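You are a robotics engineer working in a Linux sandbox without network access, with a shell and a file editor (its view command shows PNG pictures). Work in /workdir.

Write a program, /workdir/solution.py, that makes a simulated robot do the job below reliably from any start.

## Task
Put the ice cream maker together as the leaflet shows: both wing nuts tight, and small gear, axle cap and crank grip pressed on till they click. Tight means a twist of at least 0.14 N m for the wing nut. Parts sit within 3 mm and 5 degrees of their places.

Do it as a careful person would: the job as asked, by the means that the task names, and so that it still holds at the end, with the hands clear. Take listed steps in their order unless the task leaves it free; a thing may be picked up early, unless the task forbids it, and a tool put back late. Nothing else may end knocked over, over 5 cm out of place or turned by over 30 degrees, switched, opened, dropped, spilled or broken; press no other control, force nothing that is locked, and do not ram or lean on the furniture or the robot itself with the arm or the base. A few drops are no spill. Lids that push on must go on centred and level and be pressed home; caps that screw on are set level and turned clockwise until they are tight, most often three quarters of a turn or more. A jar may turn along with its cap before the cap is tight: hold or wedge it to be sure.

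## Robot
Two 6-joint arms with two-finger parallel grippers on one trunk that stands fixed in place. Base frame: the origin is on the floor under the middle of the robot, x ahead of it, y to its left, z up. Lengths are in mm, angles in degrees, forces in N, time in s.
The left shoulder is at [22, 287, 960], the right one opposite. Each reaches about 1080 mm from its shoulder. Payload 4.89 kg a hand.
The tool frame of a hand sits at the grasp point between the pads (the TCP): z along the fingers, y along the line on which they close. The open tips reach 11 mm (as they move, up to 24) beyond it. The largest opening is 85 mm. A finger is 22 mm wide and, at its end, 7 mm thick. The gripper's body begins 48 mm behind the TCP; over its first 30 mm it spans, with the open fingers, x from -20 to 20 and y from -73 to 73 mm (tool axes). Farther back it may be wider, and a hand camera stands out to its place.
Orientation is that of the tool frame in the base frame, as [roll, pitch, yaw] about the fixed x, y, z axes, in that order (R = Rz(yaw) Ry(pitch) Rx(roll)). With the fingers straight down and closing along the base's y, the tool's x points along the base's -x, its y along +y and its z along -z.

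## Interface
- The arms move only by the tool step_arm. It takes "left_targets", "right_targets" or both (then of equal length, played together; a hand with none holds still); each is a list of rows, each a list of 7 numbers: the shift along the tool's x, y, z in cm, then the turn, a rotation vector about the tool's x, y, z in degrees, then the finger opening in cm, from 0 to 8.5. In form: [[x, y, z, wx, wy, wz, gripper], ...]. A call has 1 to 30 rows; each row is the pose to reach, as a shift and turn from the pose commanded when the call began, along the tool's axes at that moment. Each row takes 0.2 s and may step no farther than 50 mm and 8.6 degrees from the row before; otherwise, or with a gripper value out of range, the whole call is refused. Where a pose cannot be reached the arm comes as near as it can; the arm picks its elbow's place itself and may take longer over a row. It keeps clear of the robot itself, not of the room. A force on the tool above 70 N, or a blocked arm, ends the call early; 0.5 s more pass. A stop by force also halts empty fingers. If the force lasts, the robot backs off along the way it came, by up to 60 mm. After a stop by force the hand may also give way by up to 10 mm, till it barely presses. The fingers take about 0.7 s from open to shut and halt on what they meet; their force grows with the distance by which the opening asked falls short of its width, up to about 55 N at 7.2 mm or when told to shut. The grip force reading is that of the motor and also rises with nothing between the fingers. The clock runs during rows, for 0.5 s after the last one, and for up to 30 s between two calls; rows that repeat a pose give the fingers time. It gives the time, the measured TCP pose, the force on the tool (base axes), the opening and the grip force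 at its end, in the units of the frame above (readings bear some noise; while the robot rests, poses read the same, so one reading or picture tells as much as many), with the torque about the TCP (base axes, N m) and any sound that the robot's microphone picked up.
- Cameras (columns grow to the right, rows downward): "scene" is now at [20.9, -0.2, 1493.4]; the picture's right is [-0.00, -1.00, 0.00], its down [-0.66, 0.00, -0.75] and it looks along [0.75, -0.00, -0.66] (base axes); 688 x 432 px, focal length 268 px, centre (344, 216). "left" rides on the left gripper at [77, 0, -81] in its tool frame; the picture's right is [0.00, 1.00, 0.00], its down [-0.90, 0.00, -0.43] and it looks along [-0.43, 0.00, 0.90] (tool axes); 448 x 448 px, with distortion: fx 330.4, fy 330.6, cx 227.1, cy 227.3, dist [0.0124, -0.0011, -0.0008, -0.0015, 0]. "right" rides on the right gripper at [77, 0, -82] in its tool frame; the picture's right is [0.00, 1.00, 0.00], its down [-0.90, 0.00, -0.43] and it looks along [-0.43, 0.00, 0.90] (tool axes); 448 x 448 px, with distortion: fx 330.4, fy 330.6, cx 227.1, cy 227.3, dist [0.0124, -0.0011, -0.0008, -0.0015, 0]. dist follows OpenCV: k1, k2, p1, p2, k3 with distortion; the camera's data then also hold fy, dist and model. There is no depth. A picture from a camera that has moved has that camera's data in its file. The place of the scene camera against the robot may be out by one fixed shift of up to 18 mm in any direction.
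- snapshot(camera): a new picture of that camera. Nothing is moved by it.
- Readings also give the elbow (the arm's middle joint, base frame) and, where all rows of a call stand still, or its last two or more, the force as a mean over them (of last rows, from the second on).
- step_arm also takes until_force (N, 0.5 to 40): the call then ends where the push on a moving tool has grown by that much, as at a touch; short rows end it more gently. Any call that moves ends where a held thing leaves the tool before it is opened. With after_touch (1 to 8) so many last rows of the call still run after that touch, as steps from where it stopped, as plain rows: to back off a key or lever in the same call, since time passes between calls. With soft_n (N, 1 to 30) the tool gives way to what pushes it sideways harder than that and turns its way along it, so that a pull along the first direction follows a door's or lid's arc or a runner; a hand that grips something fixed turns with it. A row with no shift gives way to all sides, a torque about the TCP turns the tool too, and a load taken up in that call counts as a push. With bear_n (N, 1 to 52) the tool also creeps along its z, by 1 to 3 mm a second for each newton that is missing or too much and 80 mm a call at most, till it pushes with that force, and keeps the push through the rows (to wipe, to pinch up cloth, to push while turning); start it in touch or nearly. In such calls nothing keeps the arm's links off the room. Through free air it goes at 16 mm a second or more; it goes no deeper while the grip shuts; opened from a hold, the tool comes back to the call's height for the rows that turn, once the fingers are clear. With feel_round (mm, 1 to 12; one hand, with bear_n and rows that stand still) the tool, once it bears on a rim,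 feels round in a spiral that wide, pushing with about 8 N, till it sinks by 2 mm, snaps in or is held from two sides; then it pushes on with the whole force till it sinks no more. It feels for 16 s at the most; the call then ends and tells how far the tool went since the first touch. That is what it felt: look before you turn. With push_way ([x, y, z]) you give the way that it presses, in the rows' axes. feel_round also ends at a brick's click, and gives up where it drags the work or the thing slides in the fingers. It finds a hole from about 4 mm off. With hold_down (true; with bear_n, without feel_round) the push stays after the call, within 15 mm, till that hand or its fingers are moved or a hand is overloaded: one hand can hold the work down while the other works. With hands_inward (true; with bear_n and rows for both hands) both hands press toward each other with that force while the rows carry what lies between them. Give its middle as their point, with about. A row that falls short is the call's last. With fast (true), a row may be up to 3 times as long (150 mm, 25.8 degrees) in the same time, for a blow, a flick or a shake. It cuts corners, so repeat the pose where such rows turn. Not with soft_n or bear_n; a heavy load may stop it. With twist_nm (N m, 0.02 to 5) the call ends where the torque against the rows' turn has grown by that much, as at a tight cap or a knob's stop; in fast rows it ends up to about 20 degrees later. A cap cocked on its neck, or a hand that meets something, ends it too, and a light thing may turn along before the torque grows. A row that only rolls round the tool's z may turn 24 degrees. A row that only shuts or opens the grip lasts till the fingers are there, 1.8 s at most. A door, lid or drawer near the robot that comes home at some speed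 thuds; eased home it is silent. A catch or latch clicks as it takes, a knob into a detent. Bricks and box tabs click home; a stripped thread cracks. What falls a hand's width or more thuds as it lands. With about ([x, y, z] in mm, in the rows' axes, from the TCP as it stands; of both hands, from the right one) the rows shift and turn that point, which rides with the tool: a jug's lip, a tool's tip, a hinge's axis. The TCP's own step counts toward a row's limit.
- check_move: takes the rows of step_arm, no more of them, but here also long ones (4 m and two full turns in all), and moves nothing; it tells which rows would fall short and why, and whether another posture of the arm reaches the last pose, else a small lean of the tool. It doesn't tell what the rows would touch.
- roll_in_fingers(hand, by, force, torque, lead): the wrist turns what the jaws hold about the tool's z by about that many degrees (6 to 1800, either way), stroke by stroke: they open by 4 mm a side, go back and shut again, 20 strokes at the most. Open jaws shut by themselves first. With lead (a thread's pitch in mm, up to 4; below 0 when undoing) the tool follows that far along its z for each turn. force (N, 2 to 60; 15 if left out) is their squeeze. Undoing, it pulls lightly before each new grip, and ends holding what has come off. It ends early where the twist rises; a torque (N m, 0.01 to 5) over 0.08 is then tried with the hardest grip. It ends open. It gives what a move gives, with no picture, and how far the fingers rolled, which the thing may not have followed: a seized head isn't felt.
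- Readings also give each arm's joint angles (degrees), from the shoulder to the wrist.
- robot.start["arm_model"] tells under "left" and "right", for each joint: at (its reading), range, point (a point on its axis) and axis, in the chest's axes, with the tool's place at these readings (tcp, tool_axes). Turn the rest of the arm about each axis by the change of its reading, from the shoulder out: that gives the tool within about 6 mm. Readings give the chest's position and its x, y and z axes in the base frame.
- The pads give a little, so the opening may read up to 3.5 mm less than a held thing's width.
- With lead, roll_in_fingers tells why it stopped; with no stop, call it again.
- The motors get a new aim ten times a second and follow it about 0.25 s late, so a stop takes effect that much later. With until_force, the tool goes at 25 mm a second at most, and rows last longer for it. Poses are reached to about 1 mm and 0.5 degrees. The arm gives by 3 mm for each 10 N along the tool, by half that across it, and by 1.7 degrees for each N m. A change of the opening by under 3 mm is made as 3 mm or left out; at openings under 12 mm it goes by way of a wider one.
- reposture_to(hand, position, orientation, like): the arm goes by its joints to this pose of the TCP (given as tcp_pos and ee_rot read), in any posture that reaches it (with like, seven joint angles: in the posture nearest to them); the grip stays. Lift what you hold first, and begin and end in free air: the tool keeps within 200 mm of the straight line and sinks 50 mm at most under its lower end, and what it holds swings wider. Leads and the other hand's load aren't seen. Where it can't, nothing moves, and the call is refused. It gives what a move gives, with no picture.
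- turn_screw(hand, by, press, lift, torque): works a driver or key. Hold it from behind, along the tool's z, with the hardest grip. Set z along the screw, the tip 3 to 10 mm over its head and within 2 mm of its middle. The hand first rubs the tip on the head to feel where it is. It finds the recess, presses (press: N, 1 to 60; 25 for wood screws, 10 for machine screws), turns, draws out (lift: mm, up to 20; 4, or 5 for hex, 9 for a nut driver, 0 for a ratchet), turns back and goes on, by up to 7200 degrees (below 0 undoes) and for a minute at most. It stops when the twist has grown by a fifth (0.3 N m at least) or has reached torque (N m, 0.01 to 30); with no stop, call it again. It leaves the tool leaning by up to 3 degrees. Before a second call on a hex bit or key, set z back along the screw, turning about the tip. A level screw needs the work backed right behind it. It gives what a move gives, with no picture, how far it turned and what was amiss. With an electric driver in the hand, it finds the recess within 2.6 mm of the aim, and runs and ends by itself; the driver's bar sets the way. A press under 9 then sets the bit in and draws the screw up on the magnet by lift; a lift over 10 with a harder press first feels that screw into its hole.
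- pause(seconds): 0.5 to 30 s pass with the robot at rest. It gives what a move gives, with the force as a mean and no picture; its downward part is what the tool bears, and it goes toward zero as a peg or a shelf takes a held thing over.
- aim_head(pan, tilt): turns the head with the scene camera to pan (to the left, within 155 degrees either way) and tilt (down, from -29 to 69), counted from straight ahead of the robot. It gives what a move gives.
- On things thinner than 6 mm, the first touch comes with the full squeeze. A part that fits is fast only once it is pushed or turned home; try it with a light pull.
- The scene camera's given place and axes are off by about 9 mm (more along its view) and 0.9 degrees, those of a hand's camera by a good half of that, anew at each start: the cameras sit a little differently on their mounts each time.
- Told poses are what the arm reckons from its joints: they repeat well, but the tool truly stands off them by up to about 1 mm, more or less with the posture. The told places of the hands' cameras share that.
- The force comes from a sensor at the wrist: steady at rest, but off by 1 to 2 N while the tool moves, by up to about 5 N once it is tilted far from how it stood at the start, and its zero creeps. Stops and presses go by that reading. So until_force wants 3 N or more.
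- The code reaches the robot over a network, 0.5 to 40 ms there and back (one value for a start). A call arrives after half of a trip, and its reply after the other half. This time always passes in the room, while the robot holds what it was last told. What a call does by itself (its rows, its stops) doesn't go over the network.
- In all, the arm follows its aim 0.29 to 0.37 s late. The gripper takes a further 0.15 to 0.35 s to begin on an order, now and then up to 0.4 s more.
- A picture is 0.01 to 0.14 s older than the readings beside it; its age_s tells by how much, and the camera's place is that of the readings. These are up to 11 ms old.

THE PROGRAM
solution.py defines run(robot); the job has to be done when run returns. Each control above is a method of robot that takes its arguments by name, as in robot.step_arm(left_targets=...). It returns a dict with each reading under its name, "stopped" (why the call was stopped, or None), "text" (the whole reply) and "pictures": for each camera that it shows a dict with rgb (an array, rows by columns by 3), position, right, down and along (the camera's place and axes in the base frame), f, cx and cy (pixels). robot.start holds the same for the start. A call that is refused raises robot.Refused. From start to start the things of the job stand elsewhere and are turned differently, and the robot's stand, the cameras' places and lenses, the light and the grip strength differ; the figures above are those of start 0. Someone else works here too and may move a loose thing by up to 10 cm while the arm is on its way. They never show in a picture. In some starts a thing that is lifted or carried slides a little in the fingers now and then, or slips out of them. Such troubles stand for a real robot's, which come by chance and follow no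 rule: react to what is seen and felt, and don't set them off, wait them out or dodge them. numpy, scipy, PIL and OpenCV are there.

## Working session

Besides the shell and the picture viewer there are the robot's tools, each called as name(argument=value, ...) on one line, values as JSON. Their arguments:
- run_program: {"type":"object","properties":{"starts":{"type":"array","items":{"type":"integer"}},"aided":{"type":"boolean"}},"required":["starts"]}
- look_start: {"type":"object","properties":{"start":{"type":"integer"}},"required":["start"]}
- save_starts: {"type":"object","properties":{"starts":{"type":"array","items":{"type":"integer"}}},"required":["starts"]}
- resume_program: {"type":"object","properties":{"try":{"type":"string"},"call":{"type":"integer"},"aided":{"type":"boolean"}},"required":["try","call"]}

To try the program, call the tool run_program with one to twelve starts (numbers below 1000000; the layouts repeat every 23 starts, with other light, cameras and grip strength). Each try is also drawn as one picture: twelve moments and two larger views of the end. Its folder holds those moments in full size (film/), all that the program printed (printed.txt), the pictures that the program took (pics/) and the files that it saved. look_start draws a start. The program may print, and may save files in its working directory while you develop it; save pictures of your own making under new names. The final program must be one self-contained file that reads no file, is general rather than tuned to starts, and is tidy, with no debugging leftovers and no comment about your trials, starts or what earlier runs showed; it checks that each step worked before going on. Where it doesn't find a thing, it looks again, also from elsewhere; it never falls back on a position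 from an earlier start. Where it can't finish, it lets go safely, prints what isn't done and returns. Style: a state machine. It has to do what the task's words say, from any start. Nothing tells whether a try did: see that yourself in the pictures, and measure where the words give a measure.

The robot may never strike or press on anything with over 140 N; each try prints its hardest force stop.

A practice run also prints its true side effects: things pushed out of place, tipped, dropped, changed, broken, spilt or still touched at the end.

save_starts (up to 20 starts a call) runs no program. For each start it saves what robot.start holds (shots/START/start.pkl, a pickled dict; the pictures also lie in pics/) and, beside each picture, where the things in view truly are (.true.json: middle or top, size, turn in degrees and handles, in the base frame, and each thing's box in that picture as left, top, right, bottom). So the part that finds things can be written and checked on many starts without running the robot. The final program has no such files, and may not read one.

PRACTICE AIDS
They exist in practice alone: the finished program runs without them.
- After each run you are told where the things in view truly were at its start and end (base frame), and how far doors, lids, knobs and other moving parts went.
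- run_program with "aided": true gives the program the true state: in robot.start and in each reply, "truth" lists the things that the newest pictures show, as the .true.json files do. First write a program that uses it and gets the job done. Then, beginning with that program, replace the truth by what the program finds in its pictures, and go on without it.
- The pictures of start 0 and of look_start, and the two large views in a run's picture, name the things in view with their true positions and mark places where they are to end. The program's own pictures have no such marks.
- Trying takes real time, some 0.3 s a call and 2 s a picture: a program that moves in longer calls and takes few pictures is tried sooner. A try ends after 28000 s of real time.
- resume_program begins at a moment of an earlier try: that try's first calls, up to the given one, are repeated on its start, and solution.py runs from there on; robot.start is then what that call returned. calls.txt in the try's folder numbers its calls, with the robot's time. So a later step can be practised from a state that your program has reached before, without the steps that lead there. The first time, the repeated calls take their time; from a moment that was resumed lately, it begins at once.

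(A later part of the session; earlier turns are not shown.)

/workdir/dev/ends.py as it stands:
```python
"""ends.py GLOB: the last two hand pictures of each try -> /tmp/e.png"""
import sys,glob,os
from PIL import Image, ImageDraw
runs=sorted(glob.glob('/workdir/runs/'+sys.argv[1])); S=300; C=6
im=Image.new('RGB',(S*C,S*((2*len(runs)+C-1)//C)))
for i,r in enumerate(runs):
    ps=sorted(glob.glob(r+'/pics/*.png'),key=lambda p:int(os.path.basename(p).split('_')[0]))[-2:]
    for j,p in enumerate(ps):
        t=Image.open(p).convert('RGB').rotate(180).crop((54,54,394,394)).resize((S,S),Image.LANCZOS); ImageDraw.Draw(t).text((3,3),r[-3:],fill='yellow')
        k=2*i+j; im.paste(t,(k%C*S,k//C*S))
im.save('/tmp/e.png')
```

```bash
cd /workdir && cat src/55_arms.py src/80_handling.py src/25_parts.py
```

```text
# ---------------------------------------------------------------- the arms

UPPER_ARM, FOREARM, WRIST_SIDE, WRIST_LINK, HAND = 425.0, 392.0, 134.0, 100.0, 242.0
DOWNWARD = np.diag([-1.0, 1.0, -1.0])
WIDE_OPEN = 85.0
GIVE = np.array([0.15, 0.15, 0.3])  # mm for each N, along the tool's axes


def tool_axes(azimuth, lean):
    """Fingers that lean from straight down toward an azimuth, the camera behind them."""
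    return turn(UP, azimuth) @ turn((0, 1, 0), -lean) @ DOWNWARD


def blend(start, end, share):
    spin = Rotation.from_rotvec(share * rotvec(start[:3, :3].T @ end[:3, :3]), degrees=True)
    return frame(start[:3, 3] + share * (end[:3, 3] - start[:3, 3]), start[:3, :3] @ spin.as_matrix())


def gap(one, other):
    """The distance and the angle between two poses."""
    return (np.linalg.norm(one[:3, 3] - other[:3, 3]), np.linalg.norm(rotvec(one[:3, :3].T @ other[:3, :3])))


class Link:
    """The connection to the robot, with its newest readings and the sounds that it has heard."""

    def __init__(self, robot):
        self.robot, self.readings, self.sounds = robot, robot.start, []

    def step(self, **arguments):
        self.readings = self.listen(self.robot.step_arm(**arguments))
        trace(arguments, self.readings)  #DEV
        return self.readings['stopped']

    def snapshot(self, camera):
        return self.listen(self.robot.snapshot(camera=camera))['pictures'][camera]

    def listen(self, reply):
        self.sounds += [line for line in reply['text'].splitlines() if line.startswith('heard')]
        return reply

    def heard(self, sound):
        return any(sound in line for line in self.sounds)


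class Arm:
    """One arm: its kinematics, its plain moves and its camera; aim is the pose last commanded."""

    def __init__(self, link, name):
        self.link, self.name = link, name
        start = link.robot.start
        self.base = np.add(start['chest position'], start['arm_model'][name]['point'][0])
        self.side = np.sign(self.base[1])
        self.aim, self.opening = self.pose, self.width
        self.mount = inverse(self.pose) @ told_pose(start['pictures'][name])
        self.correction = np.eye(4)

    def reading(self, key):
        return np.array(self.link.readings[f'{self.name}_{key}'], float)

    @property
    def pose(self):
        return frame(self.reading('tcp_pos'), Rotation.from_euler('xyz', self.reading('ee_rot'), True).as_matrix())

    @property
    def width(self):
        return float(self.reading('width'))

    def solve(self, poses):
        """Joint angles for tool poses (NaN out of reach), and the middles of the two wrist housings."""
        x, z, hub = poses[..., :3, 0], poses[..., :3, 2], poses[..., :3, 3] - HAND * poses[..., :3, 2] - self.base
        radius = np.maximum(np.hypot(hub[..., 0], hub[..., 1]), WRIST_SIDE)
        azimuth = np.arctan2(hub[..., 1], hub[..., 0]) + self.side * np.arcsin(WRIST_SIDE / radius)
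        out = np.stack([np.cos(azimuth), np.sin(azimuth), 0 * azimuth], -1)
        across = np.cross(UP, out)
        link = unit(np.cross(z, across))
        wrist = hub - WRIST_LINK * link
        far, high = dot(wrist, out), wrist[..., 2]
        bend = (far ** 2 + high ** 2 - UPPER_ARM ** 2 - FOREARM ** 2) / (2 * UPPER_ARM * FOREARM)
        elbow = np.arccos(np.where(abs(bend) <= 1, bend, np.nan))
        shoulder = np.arctan2(far, high) - np.arctan2(FOREARM * np.sin(elbow), UPPER_ARM + FOREARM * bend)
        angles = [-self.side * azimuth, shoulder, elbow,
                  shoulder + elbow + np.arctan2(link[..., 2], dot(link, out)),
                  np.pi / 2 + self.side * np.arcsin(np.clip(dot(z, across), -1, 1)),
                  self.side * np.arctan2(dot(np.cross(link, x), z), -dot(link, x))]
        housings = np.stack([wrist, wrist + self.side * WRIST_SIDE * across], -2) + self.base
        return np.degrees(np.stack(angles, -1)), housings

    def pose_at(self, angles):
        azimuth, shoulder, elbow, pitch, swivel, roll = np.radians(angles)
        out = np.array([np.cos(azimuth), -self.side * np.sin(azimuth), 0])
        across, rise = np.cross(UP, out), pitch - shoulder - elbow
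        link = np.cos(rise) * out + np.sin(rise) * UP
        z = np.sin(swivel) * np.cross(across, link) - self.side * np.cos(swivel) * across
        x = self.side * np.sin(roll) * np.cross(z, link) - np.cos(roll) * link
        place = (self.base - self.side * WRIST_SIDE * across + WRIST_LINK * link + HAND * z
                 + UPPER_ARM * (np.sin(shoulder) * out + np.cos(shoulder) * UP)
                 + FOREARM * (np.sin(shoulder + elbow) * out + np.cos(shoulder + elbow) * UP))
        return frame(place, np.c_[x, np.cross(z, x), z])

    def strain(self, poses):
        """How awkward poses are for the arm: 0 when easy, infinite when out of reach."""
        _, shoulder, elbow, pitch, swivel, roll = np.moveaxis(self.solve(poses)[0], -1, 0)
        fits = ((elbow > 13) & (elbow < 150) & (shoulder < 100) & (abs(pitch - 105) < 150)
                & (abs(swivel - 90) < 68) & (abs(roll) < 170))
        return np.where(fits, np.maximum(34 - elbow, 0) ** 2 / 300 + (roll / 250) ** 2, np.inf)

    def in_reach(self, pose):
        """A pose, drawn toward the shoulder as far as it takes to reach it."""
        inward = unit((self.base - pose[:3, 3]) * (1, 1, 0))
        poses = np.array([shifted(pose, inward * distance) for distance in range(0, 200, 3)])
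        return poses[np.argmax(self.solve(poses)[0][:, 2] > 11)]

    def follow(self, poses, **options):
        """Runs through poses, a row each, and tells why it was stopped, if it was."""
        while poses:
            count = 1
            while count < min(len(poses), 30) and gap(self.aim, poses[count])[1] < 135:
                count += 1
            steps = [inverse(self.aim) @ pose for pose in poses[:count]]
            stopped = self.rows([[*step[:3, 3], *rotvec(step[:3, :3])] for step in steps], **options)
            if stopped or gap(self.aim, poses[count - 1])[0] > 20:
                return stopped or 'out of reach'
            poses = poses[count:]
        return None

    def rows(self, steps, **options):
        """Runs through shifts and turns from the present aim, along the tool's axes."""
        targets = np.c_[steps, np.full(len(steps), min(self.opening, WIDE_OPEN))] / (10, 10, 10, 1, 1, 1, 10)
        stopped = self.link.step(**{f'{self.name}_targets': targets.tolist()}, **options)
        reached = not stopped and 'out of reach' not in self.link.readings['text']
        self.aim = self.aim @ nudged(np.eye(4), steps[-1], np.zeros(3)) if reached else self.pose
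        return stopped

    def line(self, start, end, pace=45.0):
        distance, angle = gap(start, end)
        count = int(max(distance / pace, angle / 7.8)) + 1
        return [blend(start, end, (k + 1) / count) for k in range(count)]

    def arc(self, start, end):
        """The poses along the way by the joints; none where an end is out of reach."""
        first, last = self.solve(np.array([start, end]))[0]
        if np.isnan(first + last).any():
            return None
        fine = [self.pose_at(angles) for angles in np.linspace(first, last, 13)]
        effort = np.cumsum([0] + [max(np.divide(gap(a, b), (44, 7.4))) + 1e-6 for a, b in zip(fine, fine[1:])])
        shares = np.interp(np.linspace(0, effort[-1], int(effort[-1]) + 2), effort, np.linspace(0, 1, 13))
        return [self.pose_at(first + share * (last - first)) for share in shares[1:]]

    def move(self, pose, pace=45.0, rest=1, **options):
        return self.follow(self.line(self.aim, pose, pace) + [pose] * rest, **options)

    def shift(self, shift, pace, **options):
        return self.move(self.in_reach(shifted(self.aim, shift)), pace, **options)

    def settle(self, pose):
        """Corrects the last bit of a move; the arm goes in whole millimetres."""
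        error = (pose - self.pose)[:3, 3]
        if abs(error).max() > 0.7:
            self.move(shifted(self.aim, error.round()))

    def creep(self, pose, pace, force):
        """Moves till the tool touches, and tells how far it stays short; an early touch is tried again."""
        for limit in (force, force + 3):
            if not self.move(pose, pace, until_force=limit) or gap(self.pose, pose)[0] < 4:
                break
        return gap(self.pose, pose)[0]

    def peck(self, aside, lift, depth, force):
        """Lifts the tool, steps aside and lowers it till it touches, to a depth under its present place."""
        here = shifted(self.aim, UP * (self.pose - self.aim)[2, 3])
        raised, over, low = (shifted(here, shift) for shift in (UP * lift, aside + UP * lift, aside - UP * depth))
        way = self.line(self.aim, raised, 4) * bool(lift) + self.line(raised, over, 4) * bool(np.any(aside))
        return self.follow(way + self.line(over, low, 2.5) + [low], until_force=force)

    def bear(self, force):
        """Moves by as much as the arm gives when the force on the tool changes by so much."""
        return self.rows([[*(force @ self.pose[:3, :3]) * -GIVE, 0, 0, 0]] * 2)

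    def roll(self, angle, pace, **options):
        """Sets the opening, then turns about the fingers' axis."""
        angles = np.linspace(0, angle, int(abs(angle) / pace) + 2)
        return self.rows([[0, 0, 0, 0, 0, roll] for roll in angles], **options)

    def grip(self, opening):
        self.opening = max(opening, 0)
        self.rows([np.zeros(6)] * 2)

    def photograph(self):
        picture = self.link.snapshot(self.name)
        picture['n'] = (CALLS[0], self.name, self.width)  #DEV
        return View(picture, told_pose(picture) @ self.correction, self.pose, [(fingers(self.width), self.pose)])

    def watching(self, spot, distance, azimuth, lean):
        """The tool pose from which the camera looks at a spot; lean is that of its line of sight."""
        camera = turn(UP, azimuth) @ turn((0, 1, 0), -lean) @ np.array([[0, 1, 0], [1, 0, 0], [0, 0, -1]])
        return frame(spot - distance * camera[:, 2], camera) @ inverse(self.mount)
# ---------------------------------------------------------------- moving among the things

# Views of half the board: the spot against the board's middle, the distance, the azimuth and the lean.
SURVEY = [(35, 10, 340, -15, 44), (75, 90, 370, -55, 28), (-85, 110, 350, -10, 15), (85, 260, 380, 5, 36),
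          (-85, 290, 360, 45, 18), (55, 400, 360, -40, 25), (-55, 410, 350, -5, 12)]
LIFTS = (0, 20, 40, 65, 90, 120, 150, 190, 240)


class Trouble(Exception):
    """Something did not go as planned; onward is the state to go on with, if that is not the usual one."""

    def __init__(self, message, onward=None):
        super().__init__(message)
        self.onward = onward


class Crew:
    """Both arms at the table: they travel clear of things and of each other, and find places to look from."""

    def __init__(self, robot):
        self.link = Link(robot)
        self.arms = [Arm(self.link, name) for name in ('left', 'right')]
        self.scene = None

    def space(self, *but):
        return Space(self.scene.relief(*but), self.scene.board, self.scene.leaflet)

    def other(self, arm):
        return self.arms[arm is self.arms[0]]

    def airspace(self):
        """The room for free travel; while something is missing, it may stand anywhere."""
        relief = self.scene.relief()
        if missing := self.scene.missing():
            height = max(np.ptp(thing.shape.vertices[:, 2]) for thing in missing) + 5
            relief = relief.with_points(apply(self.scene.board, lattice((200, 470, 0), CELL) + UP * height))
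        return Space(relief, self.scene.board, self.scene.leaflet)

    def route(self, arm, goal, opening):
        """The lowest clear way to a goal: straight up, over by the joints, straight down."""
        space, start = self.airspace(), arm.aim
        loads = [apply(thing.held, thing.shape.skin(200)) for thing in self.scene.things if thing.held is not None]
        hand = [part(width) for part in (finger_points, body_points) for width in (arm.width, opening)]
        points, ends = np.vstack(hand + loads), []
        for pose in (start, goal):
            raised = np.array([arm.in_reach(shifted(pose, UP * lift)) for lift in LIFTS])
            clear = np.flatnonzero(space.passable(arm, raised, points))
            ends.append([(LIFTS[k], raised[1:k + 1], raised[k]) for k in clear])
        for (_, up, high), (_, down, over) in sorted(itertools.product(*ends), key=lambda two: two[0][0] + two[1][0]):
            arc = arm.arc(high, over)
            if arc and space.passable(arm, np.array(arc), points).all():
                rise, fall = ([pose for a, b in zip(way, way[1:]) for pose in arm.line(a, b)]
                              for way in ([start, *up], [*down[::-1], goal]))
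                return rise, arc, fall
        raise Trouble('there is no clear way')

    def travel(self, arm, goal, opening=None):
        """Takes a hand to a pose, and changes its opening on the way; the other hand makes room."""
        self.park(self.other(arm))
        self.go(arm, goal, opening)

    def go(self, arm, goal, opening):
        rise, arc, fall = self.route(arm, goal, arm.width if opening is None else opening)
        stopped = arm.follow(rise)
        arm.opening = arm.opening if opening is None else opening
        stopped = stopped or arm.follow(arc + arc[-1:] * bool(fall) + fall + [goal] * 2)
        if max(gap(arm.pose, goal)) > 2:
            arm.aim = arm.pose
        if stopped and 'left the tool' in stopped:
            raise Trouble('the part has slipped out of the hand')
        if stopped or gap(arm.pose, goal)[0] > 12:
            raise Trouble('the move was cut short')

    def park(self, *arms):
        for arm in arms:
            place = frame((520, 500 * arm.side, 1030), DOWNWARD)
            if gap(arm.pose, place)[0] > 40:
                self.go(arm, place, None)

    def survey(self, arm, shift):
        """Pictures of an arm's half of the board."""
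        views = []
        for x, y, distance, azimuth, lean in SURVEY:
            spot = self.scene.board[:3, 3] + (x + shift, arm.side * (y + shift), 0)
            self.travel(arm, arm.in_reach(arm.watching(spot, distance, arm.side * (azimuth + shift), lean)), WIDE_OPEN)
            views.append(arm.photograph())
        return views

    def views_of(self, spot, radius, count, *but, arm=None, best_lean=34):
        """Pictures of a spot from several sides, as near as a thing of that radius allows."""
        arm = arm or min(self.arms, key=lambda arm: np.linalg.norm(arm.base - spot))
        choices = np.array(list(itertools.product((0, 35, 80, 150), range(-120, 121, 20), (10, 22, 34, 46, 58))))
        tools = np.array([arm.watching(spot, 175 + 1.3 * radius + more, heading(spot - arm.base) + azimuth, lean)
                          for more, azimuth, lean in choices])
        eyes = (tools @ arm.mount)[:, :3, 3]
        points = np.vstack([finger_points(WIDE_OPEN), body_points(WIDE_OPEN)])
        shown = self.space(*but).shown(spot + lattice((1, 1, 0), 1) * min(0.6 * radius, 20), eyes)
        prices = arm.strain(tools) + choices[:, 0] / 70 + abs(choices[:, 2] - best_lean) / 30 + 4 * (1 - shown)
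        prices[~self.airspace().passable(arm, tools, points)] = np.inf
        views = []
        while len(views) < count and np.isfinite(prices.min()):
            best = np.argmin(prices + abs(arm.solve(tools)[0][:, 5] - arm.solve(arm.pose)[0][5]) / 150)
            self.travel(arm, tools[best], WIDE_OPEN)
            views.append(arm.photograph())
            apart = np.degrees(np.arccos(np.clip(unit(eyes - spot) @ unit(eyes[best] - spot), -1, 1)))
            prices += 4 * np.maximum(1 - apart / 42, 0)
        return views
# ---------------------------------------------------------------- the kinds of parts

# Colours as logarithms against the mat's: middle and spread of red - green, blue - green and green.
COLOURS = {
    'mat': ((0.0, 0.0, -0.1), (0.04, 0.04, 0.3)),
    'white': ((0.16, 0.11, 0.05), (0.04, 0.05, 0.28)),
    'dark': ((0.22, 0.04, -1.0), (0.07, 0.09, 0.4)),
    'wood': ((0.34, -0.1, 0.05), (0.05, 0.09, 0.13)),
    'tan': ((0.41, -0.26, -0.15), (0.04, 0.1, 0.17)),
    'yellow': ((0.28, -0.26, 0.08), (0.04, 0.13, 0.12)),
    'brass': ((0.33, -0.75, -0.35), (0.1, 0.28, 0.3)),
    'orange': ((0.9, -0.9, -1.1), (0.12, 0.4, 0.45)),
    'red': ((0.95, 0.08, -0.55), (0.3, 0.1, 0.5)),
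    'teal': ((-0.45, 0.16, -0.1), (0.2, 0.06, 0.3)),
}

# A kind shows its colours best at level above the ground, and looks the same after a turn by period
# about its axis (0: after any turn). Its rests are the ways in which it can lie, as turns from standing;
# after a fall, it may also lie in one of its tumbles. Its mark is a detail that counts extra in a fit.
Kind = namedtuple('Kind', 'name shape colours level period rests tumbles mark', defaults=((), None))
STANDING, UPSIDE_DOWN = np.eye(3), turn((1, 0, 0), 180)


def lying(tilt, roll=0):
    return turn((1, 0, 0), tilt) @ turn(UP, roll)


KINDS = {kind.name: kind for kind in [
    Kind('tub', TUB, ['orange'], 50, 180, [STANDING]),
    Kind('can', CAN, ['white', 'dark'], 78, 0, [STANDING], [lying(90)], CAN_MARK),
    Kind('dasher', DASHER, ['white'], 40, 180, [STANDING], [lying(90, 90)]),
    Kind('cover', COVER, ['white'], 7, 0, [STANDING]),
    Kind('bridge', BRIDGE, ['teal'], 14, 360, [STANDING], [turn((0, 1, 0), 42), turn((0, 1, 0), 200)], BRIDGE_MARK),
    Kind('wheel', WHEEL, ['red'], 8, 360, [STANDING], mark=WHEEL_MARK),
    Kind('gear', GEAR, ['yellow', 'brass'], 8, 36, [STANDING], [lying(90)]),
    Kind('bush', BUSH, ['yellow', 'brass'], 12, 0, [STANDING, UPSIDE_DOWN, lying(70), lying(90)]),
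    Kind('spacer', SPACER, ['dark'], 8, 0, [STANDING, lying(90)]),
    Kind('cap', CAP, ['white'], 11, 0, [STANDING, lying(90)], [UPSIDE_DOWN]),
    Kind('grip', GRIP, ['wood', 'tan'], 15, 0, [STANDING, lying(86)]),
    Kind('nut', NUT, ['yellow', 'brass'], 7, 180,
         [STANDING, lying(90), lying(90, 17), lying(90, -17), lying(121), lying(148)], [UPSIDE_DOWN]),
]}

# The leaflet's steps. A part's seat is where its foot ends up in the tub's frame; before it is fastened
# it stands proud of that. On the way down it passes gates: each is the part that it has to be centred
# on, and the height at which they meet. A press fit takes a force of up to press.
Step = namedtuple('Step', 'title name seat gates proud press', defaults=(0, 0))
STEPS = [
    Step('cream can', 'can', (0, 0, 12), [('tub', 20)]),
    Step('dasher', 'dasher', (0, 0, 15), [('can', 90), ('can', 20)]),
    Step('can cover', 'cover', (0, 0, 84), [('dasher', 136), ('can', 90)]),
    Step('gear bridge', 'bridge', (0, 0, 108), [('tub', 130)]),
    Step('left wing nut', 'nut', (0, STUD_Y, 117), [('bridge', 130)], 6),
    Step('right wing nut', 'nut', (0, -STUD_Y, 117), [('bridge', 130)], 6),
    Step('flanged bush', 'bush', (0, 0, 109.5), [('dasher', 136), ('bridge', 116.7)]),
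    Step('wheel spacer', 'spacer', (AXLE_X, 0, 117), [('bridge', 147)]),
    Step('small gear', 'gear', (0, 0, 126), [('bridge', 136)], 1, 62),
    Step('crank wheel', 'wheel', (AXLE_X, 0, 126), [('bridge', 147), ('gear', 136)]),
    Step('axle cap', 'cap', (AXLE_X, 0, 137), [('bridge', 147)], 1, 54),
    Step('crank grip', 'grip', (AXLE_X + PIN_X, 0, 136), [('wheel', 156)], 3, 32),
]
```

```bash
cd /workdir && cat src/70_planning.py src/60_space.py; cat dev/c.sh; ls runs | tail -30
```

```text
# ---------------------------------------------------------------- planning grasps

DETOUR, HOVER = 3.0, 138.0

# Tool poses in a part's frame that meet the same width; only exact ones serve to build the part in.
Grasps = namedtuple('Grasps', 'poses prices width exact')
# One carrying of a part from a start: to a landing on the mat, or without one into the machine.
Hop = namedtuple('Hop', 'price arm start grasp width landing')


def pinches(spot, width, depths, most_lean=56, azimuths=(0,), asides=(-7, -4, 0, 4, 7), floor=-99, price=0, exact=True):
    """Grasps that have a spot of a part so deep behind the fingers' ends, and keep these over a floor."""
    poses, prices, tip = [], [], fingertip(width)
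    for azimuth, lean in itertools.product(azimuths, range(-most_lean, most_lean + 1, 8)):
        axes = tool_axes(azimuth, lean)
        for depth, aside in itertools.product(depths, asides):
            pose = frame(spot - axes @ (aside, 0, tip - depth), axes)
            if apply(pose, [(-11, 0, tip), (11, 0, tip)])[:, 2].min() > floor:
                poses.append(pose)
                prices.append(price + 3 / depth + (aside / 9) ** 2)
    return Grasps(np.array(poses), np.array(prices), width, exact)


def wing_pinches():
    """Grasps on the two edges of one wing of a lying nut."""
    across, _, along = turn((0, 1, 0), 25).T
    poses, prices = [], []
    for side, pitch, depth, flip in itertools.product((-1, 1), range(-8, 33, 8), (3, 4.5), (0, 180)):
        axes = np.c_[along, side * across, (0, side, 0)] @ turn((0, 1, 0), pitch)
        poses.append(frame(12.5 * along + 5.3 * across - axes @ (-11, 0, fingertip(9) - depth), axes @ turn(UP, flip)))
        prices.append(3 / depth + abs(pitch) / 20)
    return Grasps(np.array(poses), np.array(prices), 9.2, False)


def closings(points):
    """Where level jaws would hold points given in their axes: the tool's places, the widths and the prices."""
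    x, y, z = points.T
    sideways, ahead = (a.reshape(-1, 1) for a in np.meshgrid(np.linspace(x.min() - 5, x.max() + 5, 13),
                                                             z.min() + np.linspace(3, min(np.ptp(z), 38), 8)))
    inner, outer = ((abs(x - sideways) < 11 + margin) & (z < ahead + margin) for margin in (-1.5, 1.5))

    def ends(covered, values):
        return np.array([np.where(covered, sign * values, -99).max(axis=1) for sign in (1, -1)])

    both = ends(outer, y)
    widths = both.sum(axis=0)
    twist = np.max([widths - ends(outer, y + 0.06 * lever).sum(axis=0) for lever in (x, -x, z, -z)], axis=0) / 0.06
    good = ((both - ends(inner, y)).max(axis=0) < 0.7) & (widths > 5) & (widths < 80) & (twist < 0.22 * widths)
    places = np.c_[sideways, (both[0] - both[1]) / 2, ahead[:, 0] - fingertip(widths)][good]
    return places, widths[good], 3 + abs(places[:, 0]) / 15 + 5 * np.maximum(twist, 0)[good] / widths[good]


def improvised(space, arms, shape, pose):
    """Rough grasps that suit a part just as it lies."""
    skin = apply(pose, shape.skin(len(shape.skin()) // 6 + 600))
    middle, found = skin.mean(axis=0), []
    for azimuth, lean, skew in itertools.product(range(0, 180, 10), range(-48, 49, 12), (-12, 0, 12)):
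        axes = tool_axes(azimuth, lean) @ turn((1, 0, 0), skew)
        for place, width, price in zip(*closings((skin - middle) @ axes)):
            found += [(frame(middle + axes @ place, axes * flip), price, 2 * np.ceil(width / 2))
                      for flip in ((1, 1, 1), (-1, -1, 1))]
    for width in sorted({width for _, _, width in found}):
        tools, prices = map(np.array, zip(*[(tool, price) for tool, price, met in found if met == width]))
        totals = prices + tool_prices(space, arms, tools, width, 'take').min(axis=0)
        best = np.argsort(totals)[:min(25, np.isfinite(totals).sum())]
        if len(best):
            yield Grasps(inverse(pose) @ tools[best], prices[best], width, False)


ROUND = range(0, 360, 15)
GRASPS = {
    'can': [pinches((0, 40.5, 78), 4.5, (12, 16), 32, asides=(0,), floor=0),
            pinches((0, 40.5, 78), 4.5, (10,), asides=(0,), price=3, exact=False)],
    'dasher': [pinches((0, 0, 110), 9.6, (7,), 48, ROUND[:12], (0,)),
               pinches((0, 0, 106), 9.6, (2, 3, 4), 72, price=2)],
    'cover': [pinches((0, 0, 17.5), 23.6, (2, 3, 4.5), floor=12)],
    'bridge': [pinches((AXLE_X, 0, 27), 9.4, (8,), 48, ROUND, (0,), 10.5),
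               *[pinches((0, y, 4.5), 28, (3, 5), 24, (-90, 90), price=0.5) for y in (-40, 40)],
               pinches((60, 0, 4.35), 26.5, (8,), 176, asides=(0,), price=3, exact=False)],
    'nut': [pinches((0, 0, 5), 14, (2, 3, 4), 32), wing_pinches(),
            pinches((0, 0, 14), 2.7, (2.5, 4), 16, floor=9.2, price=1),
            pinches((0, 0, 12.2), 33, (2, 3), 176, (90,), (-5, 0, 5), price=4, exact=False)],
    'bush': [pinches((0, 0, 12.5), 24, (2, 3, 4.5, 7), 176)],
    'spacer': [pinches((0, 0, 5), 24, (2, 3, 4), 120)],
    'gear': [pinches((0, 0, 5.5), 34.3, (2, 3, 4)), pinches((0, 0, 5), 34.3, (4,), 176, price=2, exact=False),
             pinches((0, 0, 5), 35.5, (4,), 64, (90,), price=3, exact=False)],
    'wheel': [pinches((PIN_X, 0, 23), 7.8, (5, 8), 48, ROUND, (0,), 11.5)],
    'cap': [pinches((0, 0, 7.5), 18.2, (2, 3, 4.5, 6), 176)],
    'grip': [pinches((0, 0, 27), 22.6, (5, 8), 176)],
}

# Grasps on the left end of the bridge from outside, the lower the better.
BRIDGE_END = pinches((0, STUD_Y, 3), 53.4, (6,), 64, (-90,), (0,))
BRIDGE_END = BRIDGE_END._replace(prices=-5 * BRIDGE_END.poses[:, 2, 2] + 9 * (BRIDGE_END.poses[:, 1, 2] > 0))

# How a part may be let go on the mat, and how it then rests.
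SET_DOWNS = {
    **{name: [(STANDING, STANDING)] for name in GRASPS},
    **{name: [(STANDING, STANDING), (KINDS[name].rests[-1],) * 2] for name in ('bush', 'cap', 'grip')},
    'dasher': [(lying(90, 90), lying(90, 90))],
    'bridge': [(STANDING, STANDING), (turn((0, 1, 0), -42), STANDING)],
    'gear': [(STANDING, STANDING), (lying(62, 90), STANDING)],
    'nut': [(STANDING, STANDING), (lying(24), STANDING), (lying(88), lying(90))],
}


def alike(pose, period):
    """The poses that differ from a pose by a turn about its axis; a round part's first has its x level."""
    start = 0 if period else heading(pose[2, :2]) + 90
    return np.array([pose @ frame(rotation=turn(UP, start + angle)) for angle in range(0, 360, period or 15)])


def posture_price(tools, building):
    """Upright hands with level jaws are best; for building in, the camera should look straight down."""
    lean, skew = np.degrees(np.arccos(np.clip(-tools[:, 2, 2], -1, 1))), tools[:, 2, 1]
    sight = unit(tools[:, :3, :3] @ (-77, 0, 105))[:, 2]
    return np.where(lean < 72, (lean / 60) ** 2 + 6 * skew ** 2 + building * 1.5 * (1 - sight ** 2), np.inf)


def tool_prices(space, arms, tools, width, purpose, lift=READY):
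    """For each arm the prices of tool poses that are to take a part, to leave it or to build it in."""
    prices = np.tile(posture_price(tools, purpose == 'build'), (len(arms), 1))
    alive = np.isfinite(prices[0])
    prices[:, alive] += [space.strain(arm, tools[alive], lift) for arm in arms]
    alive = np.isfinite(prices).any(axis=0)
    prices[:, alive] += space.crowding(tools[alive], width, 9 if purpose == 'leave' else 1.5)
    return prices


def grasp_prices(space, arms, families, poses, purpose, lift=READY):
    """For each arm, each of a part's alike poses and each grasp, the price of holding the part so."""
    tables = []
    for family in families:
        tools = (poses[:, None] @ family.poses).reshape(-1, 4, 4)
        prices = tool_prices(space, arms, tools, family.width, purpose, lift).reshape(len(arms), len(poses), -1)
        tables.append(prices + family.prices / 2 + (np.inf if purpose == 'build' and not family.exact else 0))
    return np.concatenate(tables, axis=2)


def landings(space, kind, rotation):
    """The ways to set a part down on the mat, each as its pose when let go and its pose at rest."""
    ways = [(let_go, rest) for let_go, rest in SET_DOWNS[kind.name]
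            if abs(let_go - rotation)[2, 2] < abs(rest - rotation)[2, 2] + 0.05]
    rest = min(kind.rests, key=lambda rest: angle_between(rest[2], rotation[2]))
    unlisted = min(abs(let_go[2, 2] - rotation[2, 2]) for let_go, _ in ways) > 0.2
    if unlisted and kind.name != 'dasher' and rest[2] @ rotation[2] > 0.1:
        level = turn(UP, -heading(rotation[:, 0])) @ rotation
        ways = [*ways, (level, swing(level @ rest[2], UP) @ level)]
    for spot, (let_go, rest) in itertools.product(space.free_spots(5), ways):
        for yawed in headings(kind, let_go, 30):
            way = [resting(kind.shape, turn_, spot, space.board[2, 3]) for turn_ in (yawed, yawed @ let_go.T @ rest)]
            if space.room.under(apply(way[0], kind.shape.skin(150))).min() > 8:
                yield way


def cheapest_hop(space, arms, thing, families, ways, goals, lift):
    """The first hop of the cheapest chain of hops over the given landings into the machine."""
    def prices(pose, purpose):
        return grasp_prices(space, arms, families, alike(pose, thing.kind.period), purpose)

    starts, take = alike(thing.pose, thing.kind.period), prices(thing.pose, 'take')
    poses = np.concatenate([family.poses for family in families])
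    for failed in thing.failed_grasps:
        take += 2 * (abs((starts[:, None] @ poses - failed) / (0.2, 0.2, 0.2, 6)).max(axis=(2, 3)) < 1)
    ends = grasp_prices(space, arms, families, goals, 'build', lift).min(axis=1)[None]
    if ways:
        leave, retake = (np.array([prices(way[k], purpose).min(axis=1) for way in ways])
                         for k, purpose in enumerate(('leave', 'take')))
        for _ in range(3):
            onward = (retake + ends.min(axis=0)).min(axis=(1, 2), keepdims=True)
            ends = np.concatenate([ends[:1], leave + DETOUR + onward])
    totals = take.min(axis=1) + ends
    end, arm, grasp = np.unravel_index(np.argmin(totals), totals.shape)
    start = starts[np.argmin(take[arm, :, grasp])]
    width = [family.width for family in families for _ in family.prices][grasp]
    return Hop(totals.min(), arms[arm], start, poses[grasp], width, ways[end - 1] if end else None)


def plan_hop(space, arms, thing, goals, lift):
    """How to carry a loose part next: straight in if that is easy, else by way of the mat."""
    families = GRASPS[thing.kind.name]
    hop = cheapest_hop(space, arms, thing, families, [], goals, lift)
    if hop.price > DETOUR + 2.5:
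        ways = list(landings(space, thing.kind, thing.pose[:3, :3]))
        hop = cheapest_hop(space, arms, thing, families, ways, goals, lift)
        if hop.price > 5 * DETOUR:
            rough = improvised(space, arms, thing.shape, alike(thing.pose, thing.kind.period)[0])
            hop = cheapest_hop(space, arms, thing, [*families, *rough], ways, goals, lift)
    return hop
# ---------------------------------------------------------------- room for the hands

SPARE, READY, HOUSING = 11.0, 60.0, 64.0


def backed(tools, distance):
    """Tool poses drawn back along the fingers."""
    return tools @ frame((0, 0, -distance))


def finger_points(opening, length=33):
    tip = fingertip(opening)
    return np.array([(x, side * (opening / 2 + y), tip - back) for back in range(0, length, 8) for side in (-1, 1)
                     for x in np.linspace(-11, 11, 5) for y in np.linspace(0, 13 if back else 7, 3)])


def body_points(opening):
    """Points on the linkage, the body and the camera of a hand."""
    links = [(x, side * y, z) for z in range(-20, -81, -15) for side in (-1, 1) for x in (-20, 0, 20)
             for y in np.linspace(opening / 2 * (z > -48),
                                  np.interp(z, (-65, -20), (62 + 0.13 * opening, opening / 2 + 25)), 4)]
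    barrel = [(x, y, z) for z in range(-85, -250, -22) for x, y in circle(39, 12)]
    return np.vstack([links, barrel, lattice((30, 15, 15), 15) + (68, 0, -98)])


def clearance(relief, tools, points):
    """How high points that ride with the tool stay over a relief, for each of many tool poses."""
    gaps = [np.zeros(0)]
    for start in range(0, len(tools), 1000):
        some = tools[start:start + 1000]
        cloud = points @ some[:, :3, :3].transpose(0, 2, 1) + some[:, None, :3, 3]
        gaps.append((cloud[..., 2] - relief.under(cloud)).min(axis=1))
    return np.concatenate(gaps)


class Space:
    """The room that a relief leaves to the hands; the leaflet and all far from the board count as walls."""

    def __init__(self, relief, board, leaflet):
        cells = np.moveaxis(np.indices((*relief.heights.shape, 1))[..., 0], 0, -1)
        points = CELL * cells + (*relief.corner, 0)
        (x, y, _), (behind, aside, _) = (np.moveaxis(apply(inverse(pose), points), -1, 0) for pose in (board, leaflet))
        walls = np.max([2.5 * (x - 340), 50 * (abs(y) > 500), (1.8 * behind + 10) * (abs(aside) < 215)], axis=0)
        walls = np.minimum(walls, 280) - BOARD_HEIGHT
        self.board = board
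        self.relief = Relief(relief.corner, np.maximum(relief.heights, np.float32(board[2, 3] + walls)))
        self.tight, self.near, self.wide, self.roomy, self.far = map(self.relief.grown, (2, 6, 10, 22, 56))
        bare = (abs(self.relief.heights - board[2, 3]) < 1).astype(np.uint8)
        self.room = Relief(relief.corner, CELL * cv2.distanceTransform(bare, cv2.DIST_L2, 5))

    def wrist_gap(self, arm, tools):
        housings = np.nan_to_num(arm.solve(tools)[1])
        return (housings[..., 2] - self.far.under(housings)).min(axis=-1) - HOUSING

    def strain(self, arm, tools, lift):
        """The price for an arm of reaching tool poses from behind, and of rising from them."""
        poses = np.array([tools, backed(tools, READY), tools + (frame(UP * lift) - np.eye(4))])
        return np.where(self.wrist_gap(arm, tools) > 0, arm.strain(poses).max(axis=0), np.inf)

    def crowding(self, tools, width, sink):
        """The price of how near a hand comes to things about tool poses; fingers may touch down sink too early."""
        fingers, body = finger_points(width + SPARE), body_points(width + SPARE)
        gaps = clearance(self.tight, tools, np.vstack([fingers, finger_points(width, 1)]))
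        prices = 0.4 * np.clip(1 - gaps / 2, 0, 1) + 3 * np.maximum(1 - gaps, 0) / sink
        prices[gaps <= 1 - sink] = np.inf
        checks = [(self.wide, body, 0, 3, 12), (self.near, fingers, 0, -999, 1), (self.near, fingers, READY / 2, 1, 5),
                  (self.near, fingers, READY, 1, 5), (self.wide, body, READY, 4, 12)]
        for relief, points, back, least, ample in checks:
            alive = np.isfinite(prices)
            gaps = clearance(relief, backed(tools[alive], back), points)
            prices[alive] += np.where(gaps > least, 0.4 * np.clip(1 - gaps / ample, 0, 1), np.inf)
        return prices

    def passable(self, arm, tools, points):
        """Which tool poses leave enough room for free travel."""
        return (clearance(self.roomy, tools, points) > 14) & (self.wrist_gap(arm, tools) > 5)

    def shown(self, spots, eyes):
        """For each eye, the share of the spots that it can see."""
        rays = unit(eyes[:, None] - spots)[:, :, None] * np.arange(14, 220, 3)[:, None] + spots[:, None]
        return np.all(rays[..., 2] > self.relief.under(rays), axis=2).mean(axis=1)

    def free_spots(self, count):
        """Spots on the mat with room around them, well apart."""
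        spots = apply(self.board, lattice((150, 420, 0), 6))
        score, chosen = np.minimum(self.room.under(spots), 85) - abs(spots[:, 1]) / 30, []
        for _ in range(count):
            chosen.append(spots[np.argmax(score)])
            score[np.linalg.norm(spots - chosen[-1], axis=1) < 110] = -np.inf
        return chosen
#!/bin/bash
# c.sh RUN FROM,TO : compact log lines by number
sed -n "$2p" $(ls -d /workdir/runs/$1* | tail -1)/log.txt | grep -v '  track' | sed -e 's/; ice cream maker tub.*//' -e 's/ hand): the force on the tool changed.*/ TOUCH/' -e 's/in row \([0-9]*\) (\(left\|right\)/r\1/' -e 's/, /,/g' -e "s/'//g" -e 's/\.0\b//g' -e 's/until_force: /uf/' -e 's/  */ /g' -e "${T:+#}s/T\[[^]]*\] //" | cut -c1-${3:-150}
036_start260
036_start261
036_start262
036_start263
036_start264
036_start265
036_start266
036_start267
036_start268
036_start269
037_start270
037_start271
037_start272
037_start273
037_start274
037_start275
037_start276
037_start277
037_start278
037_start279
037_start280
038_start274
038_start275
038_start279
038_start281
038_start282
038_start283
038_start284
038_start285
039_start279
```

```bash
cd /workdir && ls runs/039_start279 && wc -l runs/039_start279/log.txt && T=1 dev/c.sh 039 1,200 190
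```

```text
calls.txt
film
film.png
log.txt
pics
printed.txt
solution.py
48 runs/039_start279/log.txt
start t442.9 p[889.7,25.8,903.5] rot[173,-0.4,64.6] F[0.4,1.7,0] T[0.02,0.06,0.07] w16 | helper F[-1.7,-1.1,-3.4] T[0.17,-0.15,-0.18] w54.1 j-98.6 stopped r9 hand): the torque grew by the am
time: 442.9
left_tcp_pos: [889.7,25.8,903.5]
left_ee_rot: [173,-0.4,64.6]
left_wrist_force: [0.4,1.7,0]
left_ft_torque: [0.02,0.06,0.07]
left_width: 16
left_gripper_force: 5.8
left_joint angles: [16.9,65.9,0,24.4,97.2,89.3,-98.6]
left_elbow: [428.9,300.8,1133.1]
right_tcp_pos: [890.3,-136.1,876.1]
right_ee_rot: [-179.6,64.2,-89.2]
right_wrist_force: [-1.7,-1.1,-3.4]
right_ft_torque: [0.17,-0.15,-0.18]
right_width: 54.1
right_gripper_force: 1.2
right_joint angles: [-4.7,60.8,0,54.6,105.1,26.3,-101.7]
right_elbow: [430,-443.1,1168]
left joints allow a turn about the tools z of: [70,-270]
chest position: [0,-0.1,959.8]
chest axes: [[1,0,-0.0001],[0,1,0],[0.0001,0,1]]
head pan,tilt: [-3.1,41.8]
stopped r9 hand): the torque grew by the amount asked; the commanded pose is now the measured one
roll 15 op 0 t445.3 p[889.9,24.9,903.6] rot[173.2,-2,49.7] F[3,-0.2,-0.1] T[-0.05,0.06,0.05] w13.4 | helper F[-1.5,-0.1,-3.1] T[0.16,-0.15,-0.16] w54.1 j-113.5 
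roll 15 op 0 t446.5 p[890.2,24.6,903.7] rot[173.8,-3.5,35] F[2.7,-1.3,0.2] T[-0.16,-0.12,0.09] w13.4 | helper F[-2.1,0.6,-3.8] T[0.16,-0.21,-0.18] w54.1 j-128.3 
roll 15 op 0 t447.9 p[890.6,24.3,903.6] rot[175,-4.9,20.1] F[1.3,-1.1,0.6] T[-0.09,-0.04,0.06] w13.4 | helper F[-2,0.5,-4.5] T[0.16,-0.19,-0.23] w54.1 j-143.3 
roll 15 op 0 t449.2 p[890.1,24.1,903.7] rot[176.2,-6,5] F[1.9,-2.6,0.6] T[-0.16,-0.04,0.07] w13.4 | helper F[-2.1,1.6,-3.6] T[0.16,-0.18,-0.23] w54.1 j-158.4 
roll 15 op 0 t450.5 p[890.4,23.8,903.4] rot[177.8,-6.6,-10.3] F[1.3,-3.5,0.7] T[-0.24,0.01,0.06] w13.4 | helper F[-2,1.2,-3.3] T[0.15,-0.19,-0.23] w54.1 j-173.5 
roll 15 op 0 t451.6 p[889.5,23.8,903.5] rot[178.1,-6.8,-12.2] F[1.5,-2.7,0] T[-0.16,0.03,0.04] w13.1 | helper F[-1.8,0.7,-3.7] T[0.13,-0.17,-0.22] w54.1 j-175.4 
roll 15 op 0 t452.6 p[889.6,23.6,903.4] rot[178.3,-6.7,-12.2] F[1.4,-1.1,0.2] T[-0.09,0.13,-0.01] w13.1 | helper F[-2.1,0.2,-4.4] T[0.16,-0.19,-0.27] w54.1 j-175.4 
roll 15 op 0 t453.6 p[889.5,23.7,903.4] rot[178.5,-6.6,-12.2] F[1.6,-0.9,0.3] T[-0.02,0.11,0.01] w13.1 | helper F[-2.2,0.4,-4.2] T[0.15,-0.21,-0.21] w54.1 j-175.3 
roll 15 op 0 t454.7 p[889.5,22.9,903.4] rot[178.9,-6.9,-12.1] F[1.5,-0.2,0.7] T[0.12,0.14,0.04] w13.1 | helper F[-2.4,-1.2,-5.2] T[0.13,-0.21,-0.17] w54.1 j-175.1 
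roll 15 op 0 t455.7 p[889.1,22.9,903.5] rot[179,-7,-12.1] F[2.2,1.8,0.5] T[0.1,0.04,0.02] w13.1 | helper F[-2.5,-1.4,-5.4] T[0.15,-0.21,-0.16] w54.1 j-175.1 
roll 15 op 0 t456.8 p[889.5,22.5,903.4] rot[179.2,-6.8,-12.5] F[2.2,3.8,0.4] T[0.07,-0.09,-0.05] w13.1 | helper F[-2.9,-2.8,-6.2] T[0.18,-0.24,-0.11] w54.1 j-175.4 
roll 15 op 0 t457.9 p[889.4,22.5,903.5] rot[179.2,-6.8,-12.4] F[2.3,3.7,0.9] T[0.11,0,0] w13.1 | helper F[-2.9,-2.8,-6] T[0.18,-0.22,-0.11] w54.1 j-175.3 
roll -180 op 4.4 t460.9 p[889,20.3,903.8] rot[-179.4,6.9,167.5] F[0.1,-0.2,0.4] T[0.03,-0.01,-0.01] w44.2 | helper F[-2.4,-0.3,-4.7] T[0.19,-0.19,-0.2] w54.1 j4.8 
roll 15 op 0 t462.9 p[889.1,21.8,903.9] rot[179.2,6.8,152.8] F[-0.3,1.7,0.3] T[-0.12,0.01,0.09] w13.1 | helper F[-3.9,-2.9,-5.8] T[0.17,-0.23,-0.2] w54.1 j-10 
roll 15 op 0 t464.1 p[888.8,21.3,903.7] rot[177.5,6.4,137.4] F[0.2,2.4,0.7] T[-0.21,0.22,0.09] w13.1 | helper F[-4.3,-2.3,-6.4] T[0.15,-0.24,-0.17] w54.1 j-25.3 
roll 15 op 0 t465.4 p[888.4,21.2,903.6] rot[176,5.5,122.6] F[1.4,3.3,1.2] T[-0.44,0.06,0.13] w13.4 | helper F[-4.5,-1.9,-7.3] T[0.15,-0.28,-0.2] w54.1 j-40 
roll 15 op 0 t466.6 p[888.5,21.4,903.6] rot[175.1,4.4,107.6] F[1.1,1.8,0] T[-0.41,0.22,0.14] w13.4 | helper F[-4.1,-1.3,-7.9] T[0.15,-0.27,-0.18] w54.1 j-55.1 
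roll 15 op 0 t467.8 p[888,21.4,903.5] rot[174.2,2.7,92.4] F[0.4,1.6,0.7] T[-0.3,0.22,0.12] w13.4 | helper F[-3.7,-0.8,-7.7] T[0.17,-0.32,-0.22] w54.1 j-70.2 
roll 15 op 0 t469.1 p[888,21.2,903.5] rot[173.7,0.9,77.6] F[-1.1,2.6,0.3] T[-0.15,0.2,0.09] w13.4 | helper F[-3.2,-1.5,-7] T[0.16,-0.2,-0.17] w54.1 j-85.1 
roll 15 op 0 t470.3 p[887.9,21.3,903.5] rot[173.9,-0.8,62.7] F[-0.7,3.5,0.7] T[-0.13,0.26,0.07] w13.4 | helper F[-3,-1.9,-7.1] T[0.19,-0.21,-0.16] w54.1 j-100 
roll 15 op 0 t471.7 p[887.8,21.7,903.4] rot[174.2,-2.5,47.8] F[-0.7,3.2,1.1] T[0.03,0.32,0.09] w13.4 | helper F[-2.9,-2,-6.8] T[0.23,-0.19,-0.18] w54.1 j-115.1 
roll 15 op 0 t473 p[888.3,21.8,903.4] rot[175.1,-3.9,32.7] F[-0.4,3.9,1.1] T[0.01,0.23,0.07] w13.4 | helper F[-2.6,-1.7,-6.9] T[0.19,-0.19,-0.16] w54.1 j-130.2 
roll 15 op 0 t474.2 p[888.7,21.9,903.3] rot[176.5,-5.4,17.9] F[0.1,4.3,0.4] T[0.17,0.14,0.08] w13.1 | helper F[-2.7,-2.6,-6.8] T[0.21,-0.19,-0.12] w54.1 j-145 
roll 15 op 0 t475.4 p[888.8,22,903.3] rot[177.8,-6.2,3] F[-0.1,5.6,1.3] T[0.03,-0.03,0.06] w13.1 | helper F[-2.8,-3.4,-7.1] T[0.19,-0.22,-0.1] w54.4 j-159.9 
roll 15 op 0 t476.7 p[889.2,22.2,903.4] rot[179.3,-6.8,-12.3] F[2.1,4.9,0] T[0.01,0.03,0.09] w13.1 | helper F[-3.1,-4.1,-7.1] T[0.25,-0.24,-0.07] w54.4 j-175.2 
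roll -180 op 4.4 t479.8 p[888.3,20.6,903.5] rot[-179.2,6.8,167.7] F[-0.4,-0.1,0] T[-0.01,-0.05,0] w44.2 | helper F[-1.6,-0.6,-4.5] T[0.23,-0.18,-0.14] w54.4 j5 
```

```bash
cd /workdir && cat dev/screws.py; python3 dev/ends.py '037_*'; cat src/05_dev.py src/99_dev.py dev/exp.py
```

```text
import glob,re,sys,numpy as np,ast
for g in sys.argv[1:]:
  for f in sorted(glob.glob('/workdir/runs/%s/log.txt'%g)):
    L=open(f).read().splitlines(); 
    for i,l in enumerate(L):
        if l.startswith('== screw'):
            j=next((k for k in range(i+1,len(L)) if L[k].startswith('==')),len(L)); seg=L[i:j]
            calls=[x for x in seg if x.startswith('    . ')]; stops=sum('twist_nm' in x and 'in row' in x for x in calls)
            F=[np.array(ast.literal_eval(re.search(r'F(\[.*?\])',x).group(1))) for x in calls]
            st=[x for x in seg if x.startswith('stroke')]; ch=next((x for x in L[j:j+14] if x.startswith('check')),'')
            print(f.split('/')[-2][:3],f.split('/')[-2][-3:],i+1,l.split()[2][0],'calls',len(calls),'stops',stops,'strokes',len(st),'lean',next((x.split()[2] for x in seg if x.startswith('screw lean')),''),'Fxy %.0f Fz %.0f'%(max([np.hypot(*v[:2]) for v in F] or [0]),max([abs(v[2]) for v in F] or [0])),'tw',st[-1].split()[-1] if st else '',ch[:38])
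LOG, NOTES, CALLS, TRUTH = [], [], [0, 0.0], {}  #DEV
def log(*a): LOG.append(' '.join(str(x.round(2) if isinstance(x, np.ndarray) else round(float(x), 2) if isinstance(x, float) else x) for x in a))  #DEV
def show(p): return '%s tilt %.1f yaw %.1f' % (p[:3, 3].round(1), tilt_of(p), heading(p[:3, 0]))  #DEV
def describe(t): return '%s tilt %.1f yaw %.1f roll %.0f' % (t.middle.round(1), tilt_of(t.pose), heading(t.pose[:3, 0]), np.degrees(np.arcsin(t.pose[2, 0])))  #DEV
def note(tag, views, items): NOTES.append((len(LOG), tag, [(v.picture.get('n'), v.pose, v.tool, [(s.vertices.astype('f4'), s.faces.astype('i2'), p) for s, p in v.hand]) for v in views], [(s.vertices.astype('f4'), s.faces.astype('i2'), p) for s, p in items])); LOG[-1] += ' #%d' % (len(NOTES) - 1)  #DEV
def trace(a, r): h = 'left' if 'left_targets' in a else 'right'; LOG.append('    . %d [%s] %s n%d %s p%s F%s T%s w%s %s %s' % (CALLS[0], r['time'], h[0], len(a[h + '_targets']), {k: v for k, v in a.items() if 'targets' not in k} or '', r[h + '_tcp_pos'], r[h + '_wrist_force'], r[h + '_ft_torque'], r[h + '_width'], (r['stopped'] or '')[8:110], [l for l in r['text'].splitlines() if l.startswith('heard')] or ''))  #DEV
np.set_printoptions(suppress=True, linewidth=200)  #DEV
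def truth(thing): LOG.append('    truth ' + '; '.join('%s %s yaw %s tilt %s z %s' % (t['name'], t['centre'], t['yaw'], t['tilt'], t['foot_top_z']) for t in TRUTH.get('now') or [] if t['name'].endswith((thing.kind.name, 'tub'))))  #DEV
class Counted:  #DEV
    def __init__(s, r): s.r, s.start, s.Refused = r, r.start, r.Refused  #DEV
    def __getattr__(s, k):  #DEV
        def call(**a):  #DEV
            o = getattr(s.r, k)(**a); CALLS[0] += 1  #DEV
            if k == 'snapshot': TRUTH['now'] = o.get('truth')  #DEV
            return o  #DEV
        return call  #DEV
def run(robot):  #DEV
    import pickle, traceback, time  #DEV
    job = Assembly(Counted(robot)); t0 = time.process_time()  #DEV
    try: job.run()  #DEV
    except Exception: LOG.append(traceback.format_exc()); print(LOG[-1][-600:])  #DEV
    open('log.txt', 'w').write('\n'.join(LOG)); pickle.dump(NOTES, open('notes.pkl', 'wb'))  #DEV
"""exp.py FILE: solution.py = src (without dev tail) + an experiment"""
import sys,glob
src=''.join(open(f).read()+'\n\n' for f in sorted(glob.glob('/workdir/src/*.py')))
open('/workdir/solution.py','w').write(src+open(sys.argv[1]).read())
```

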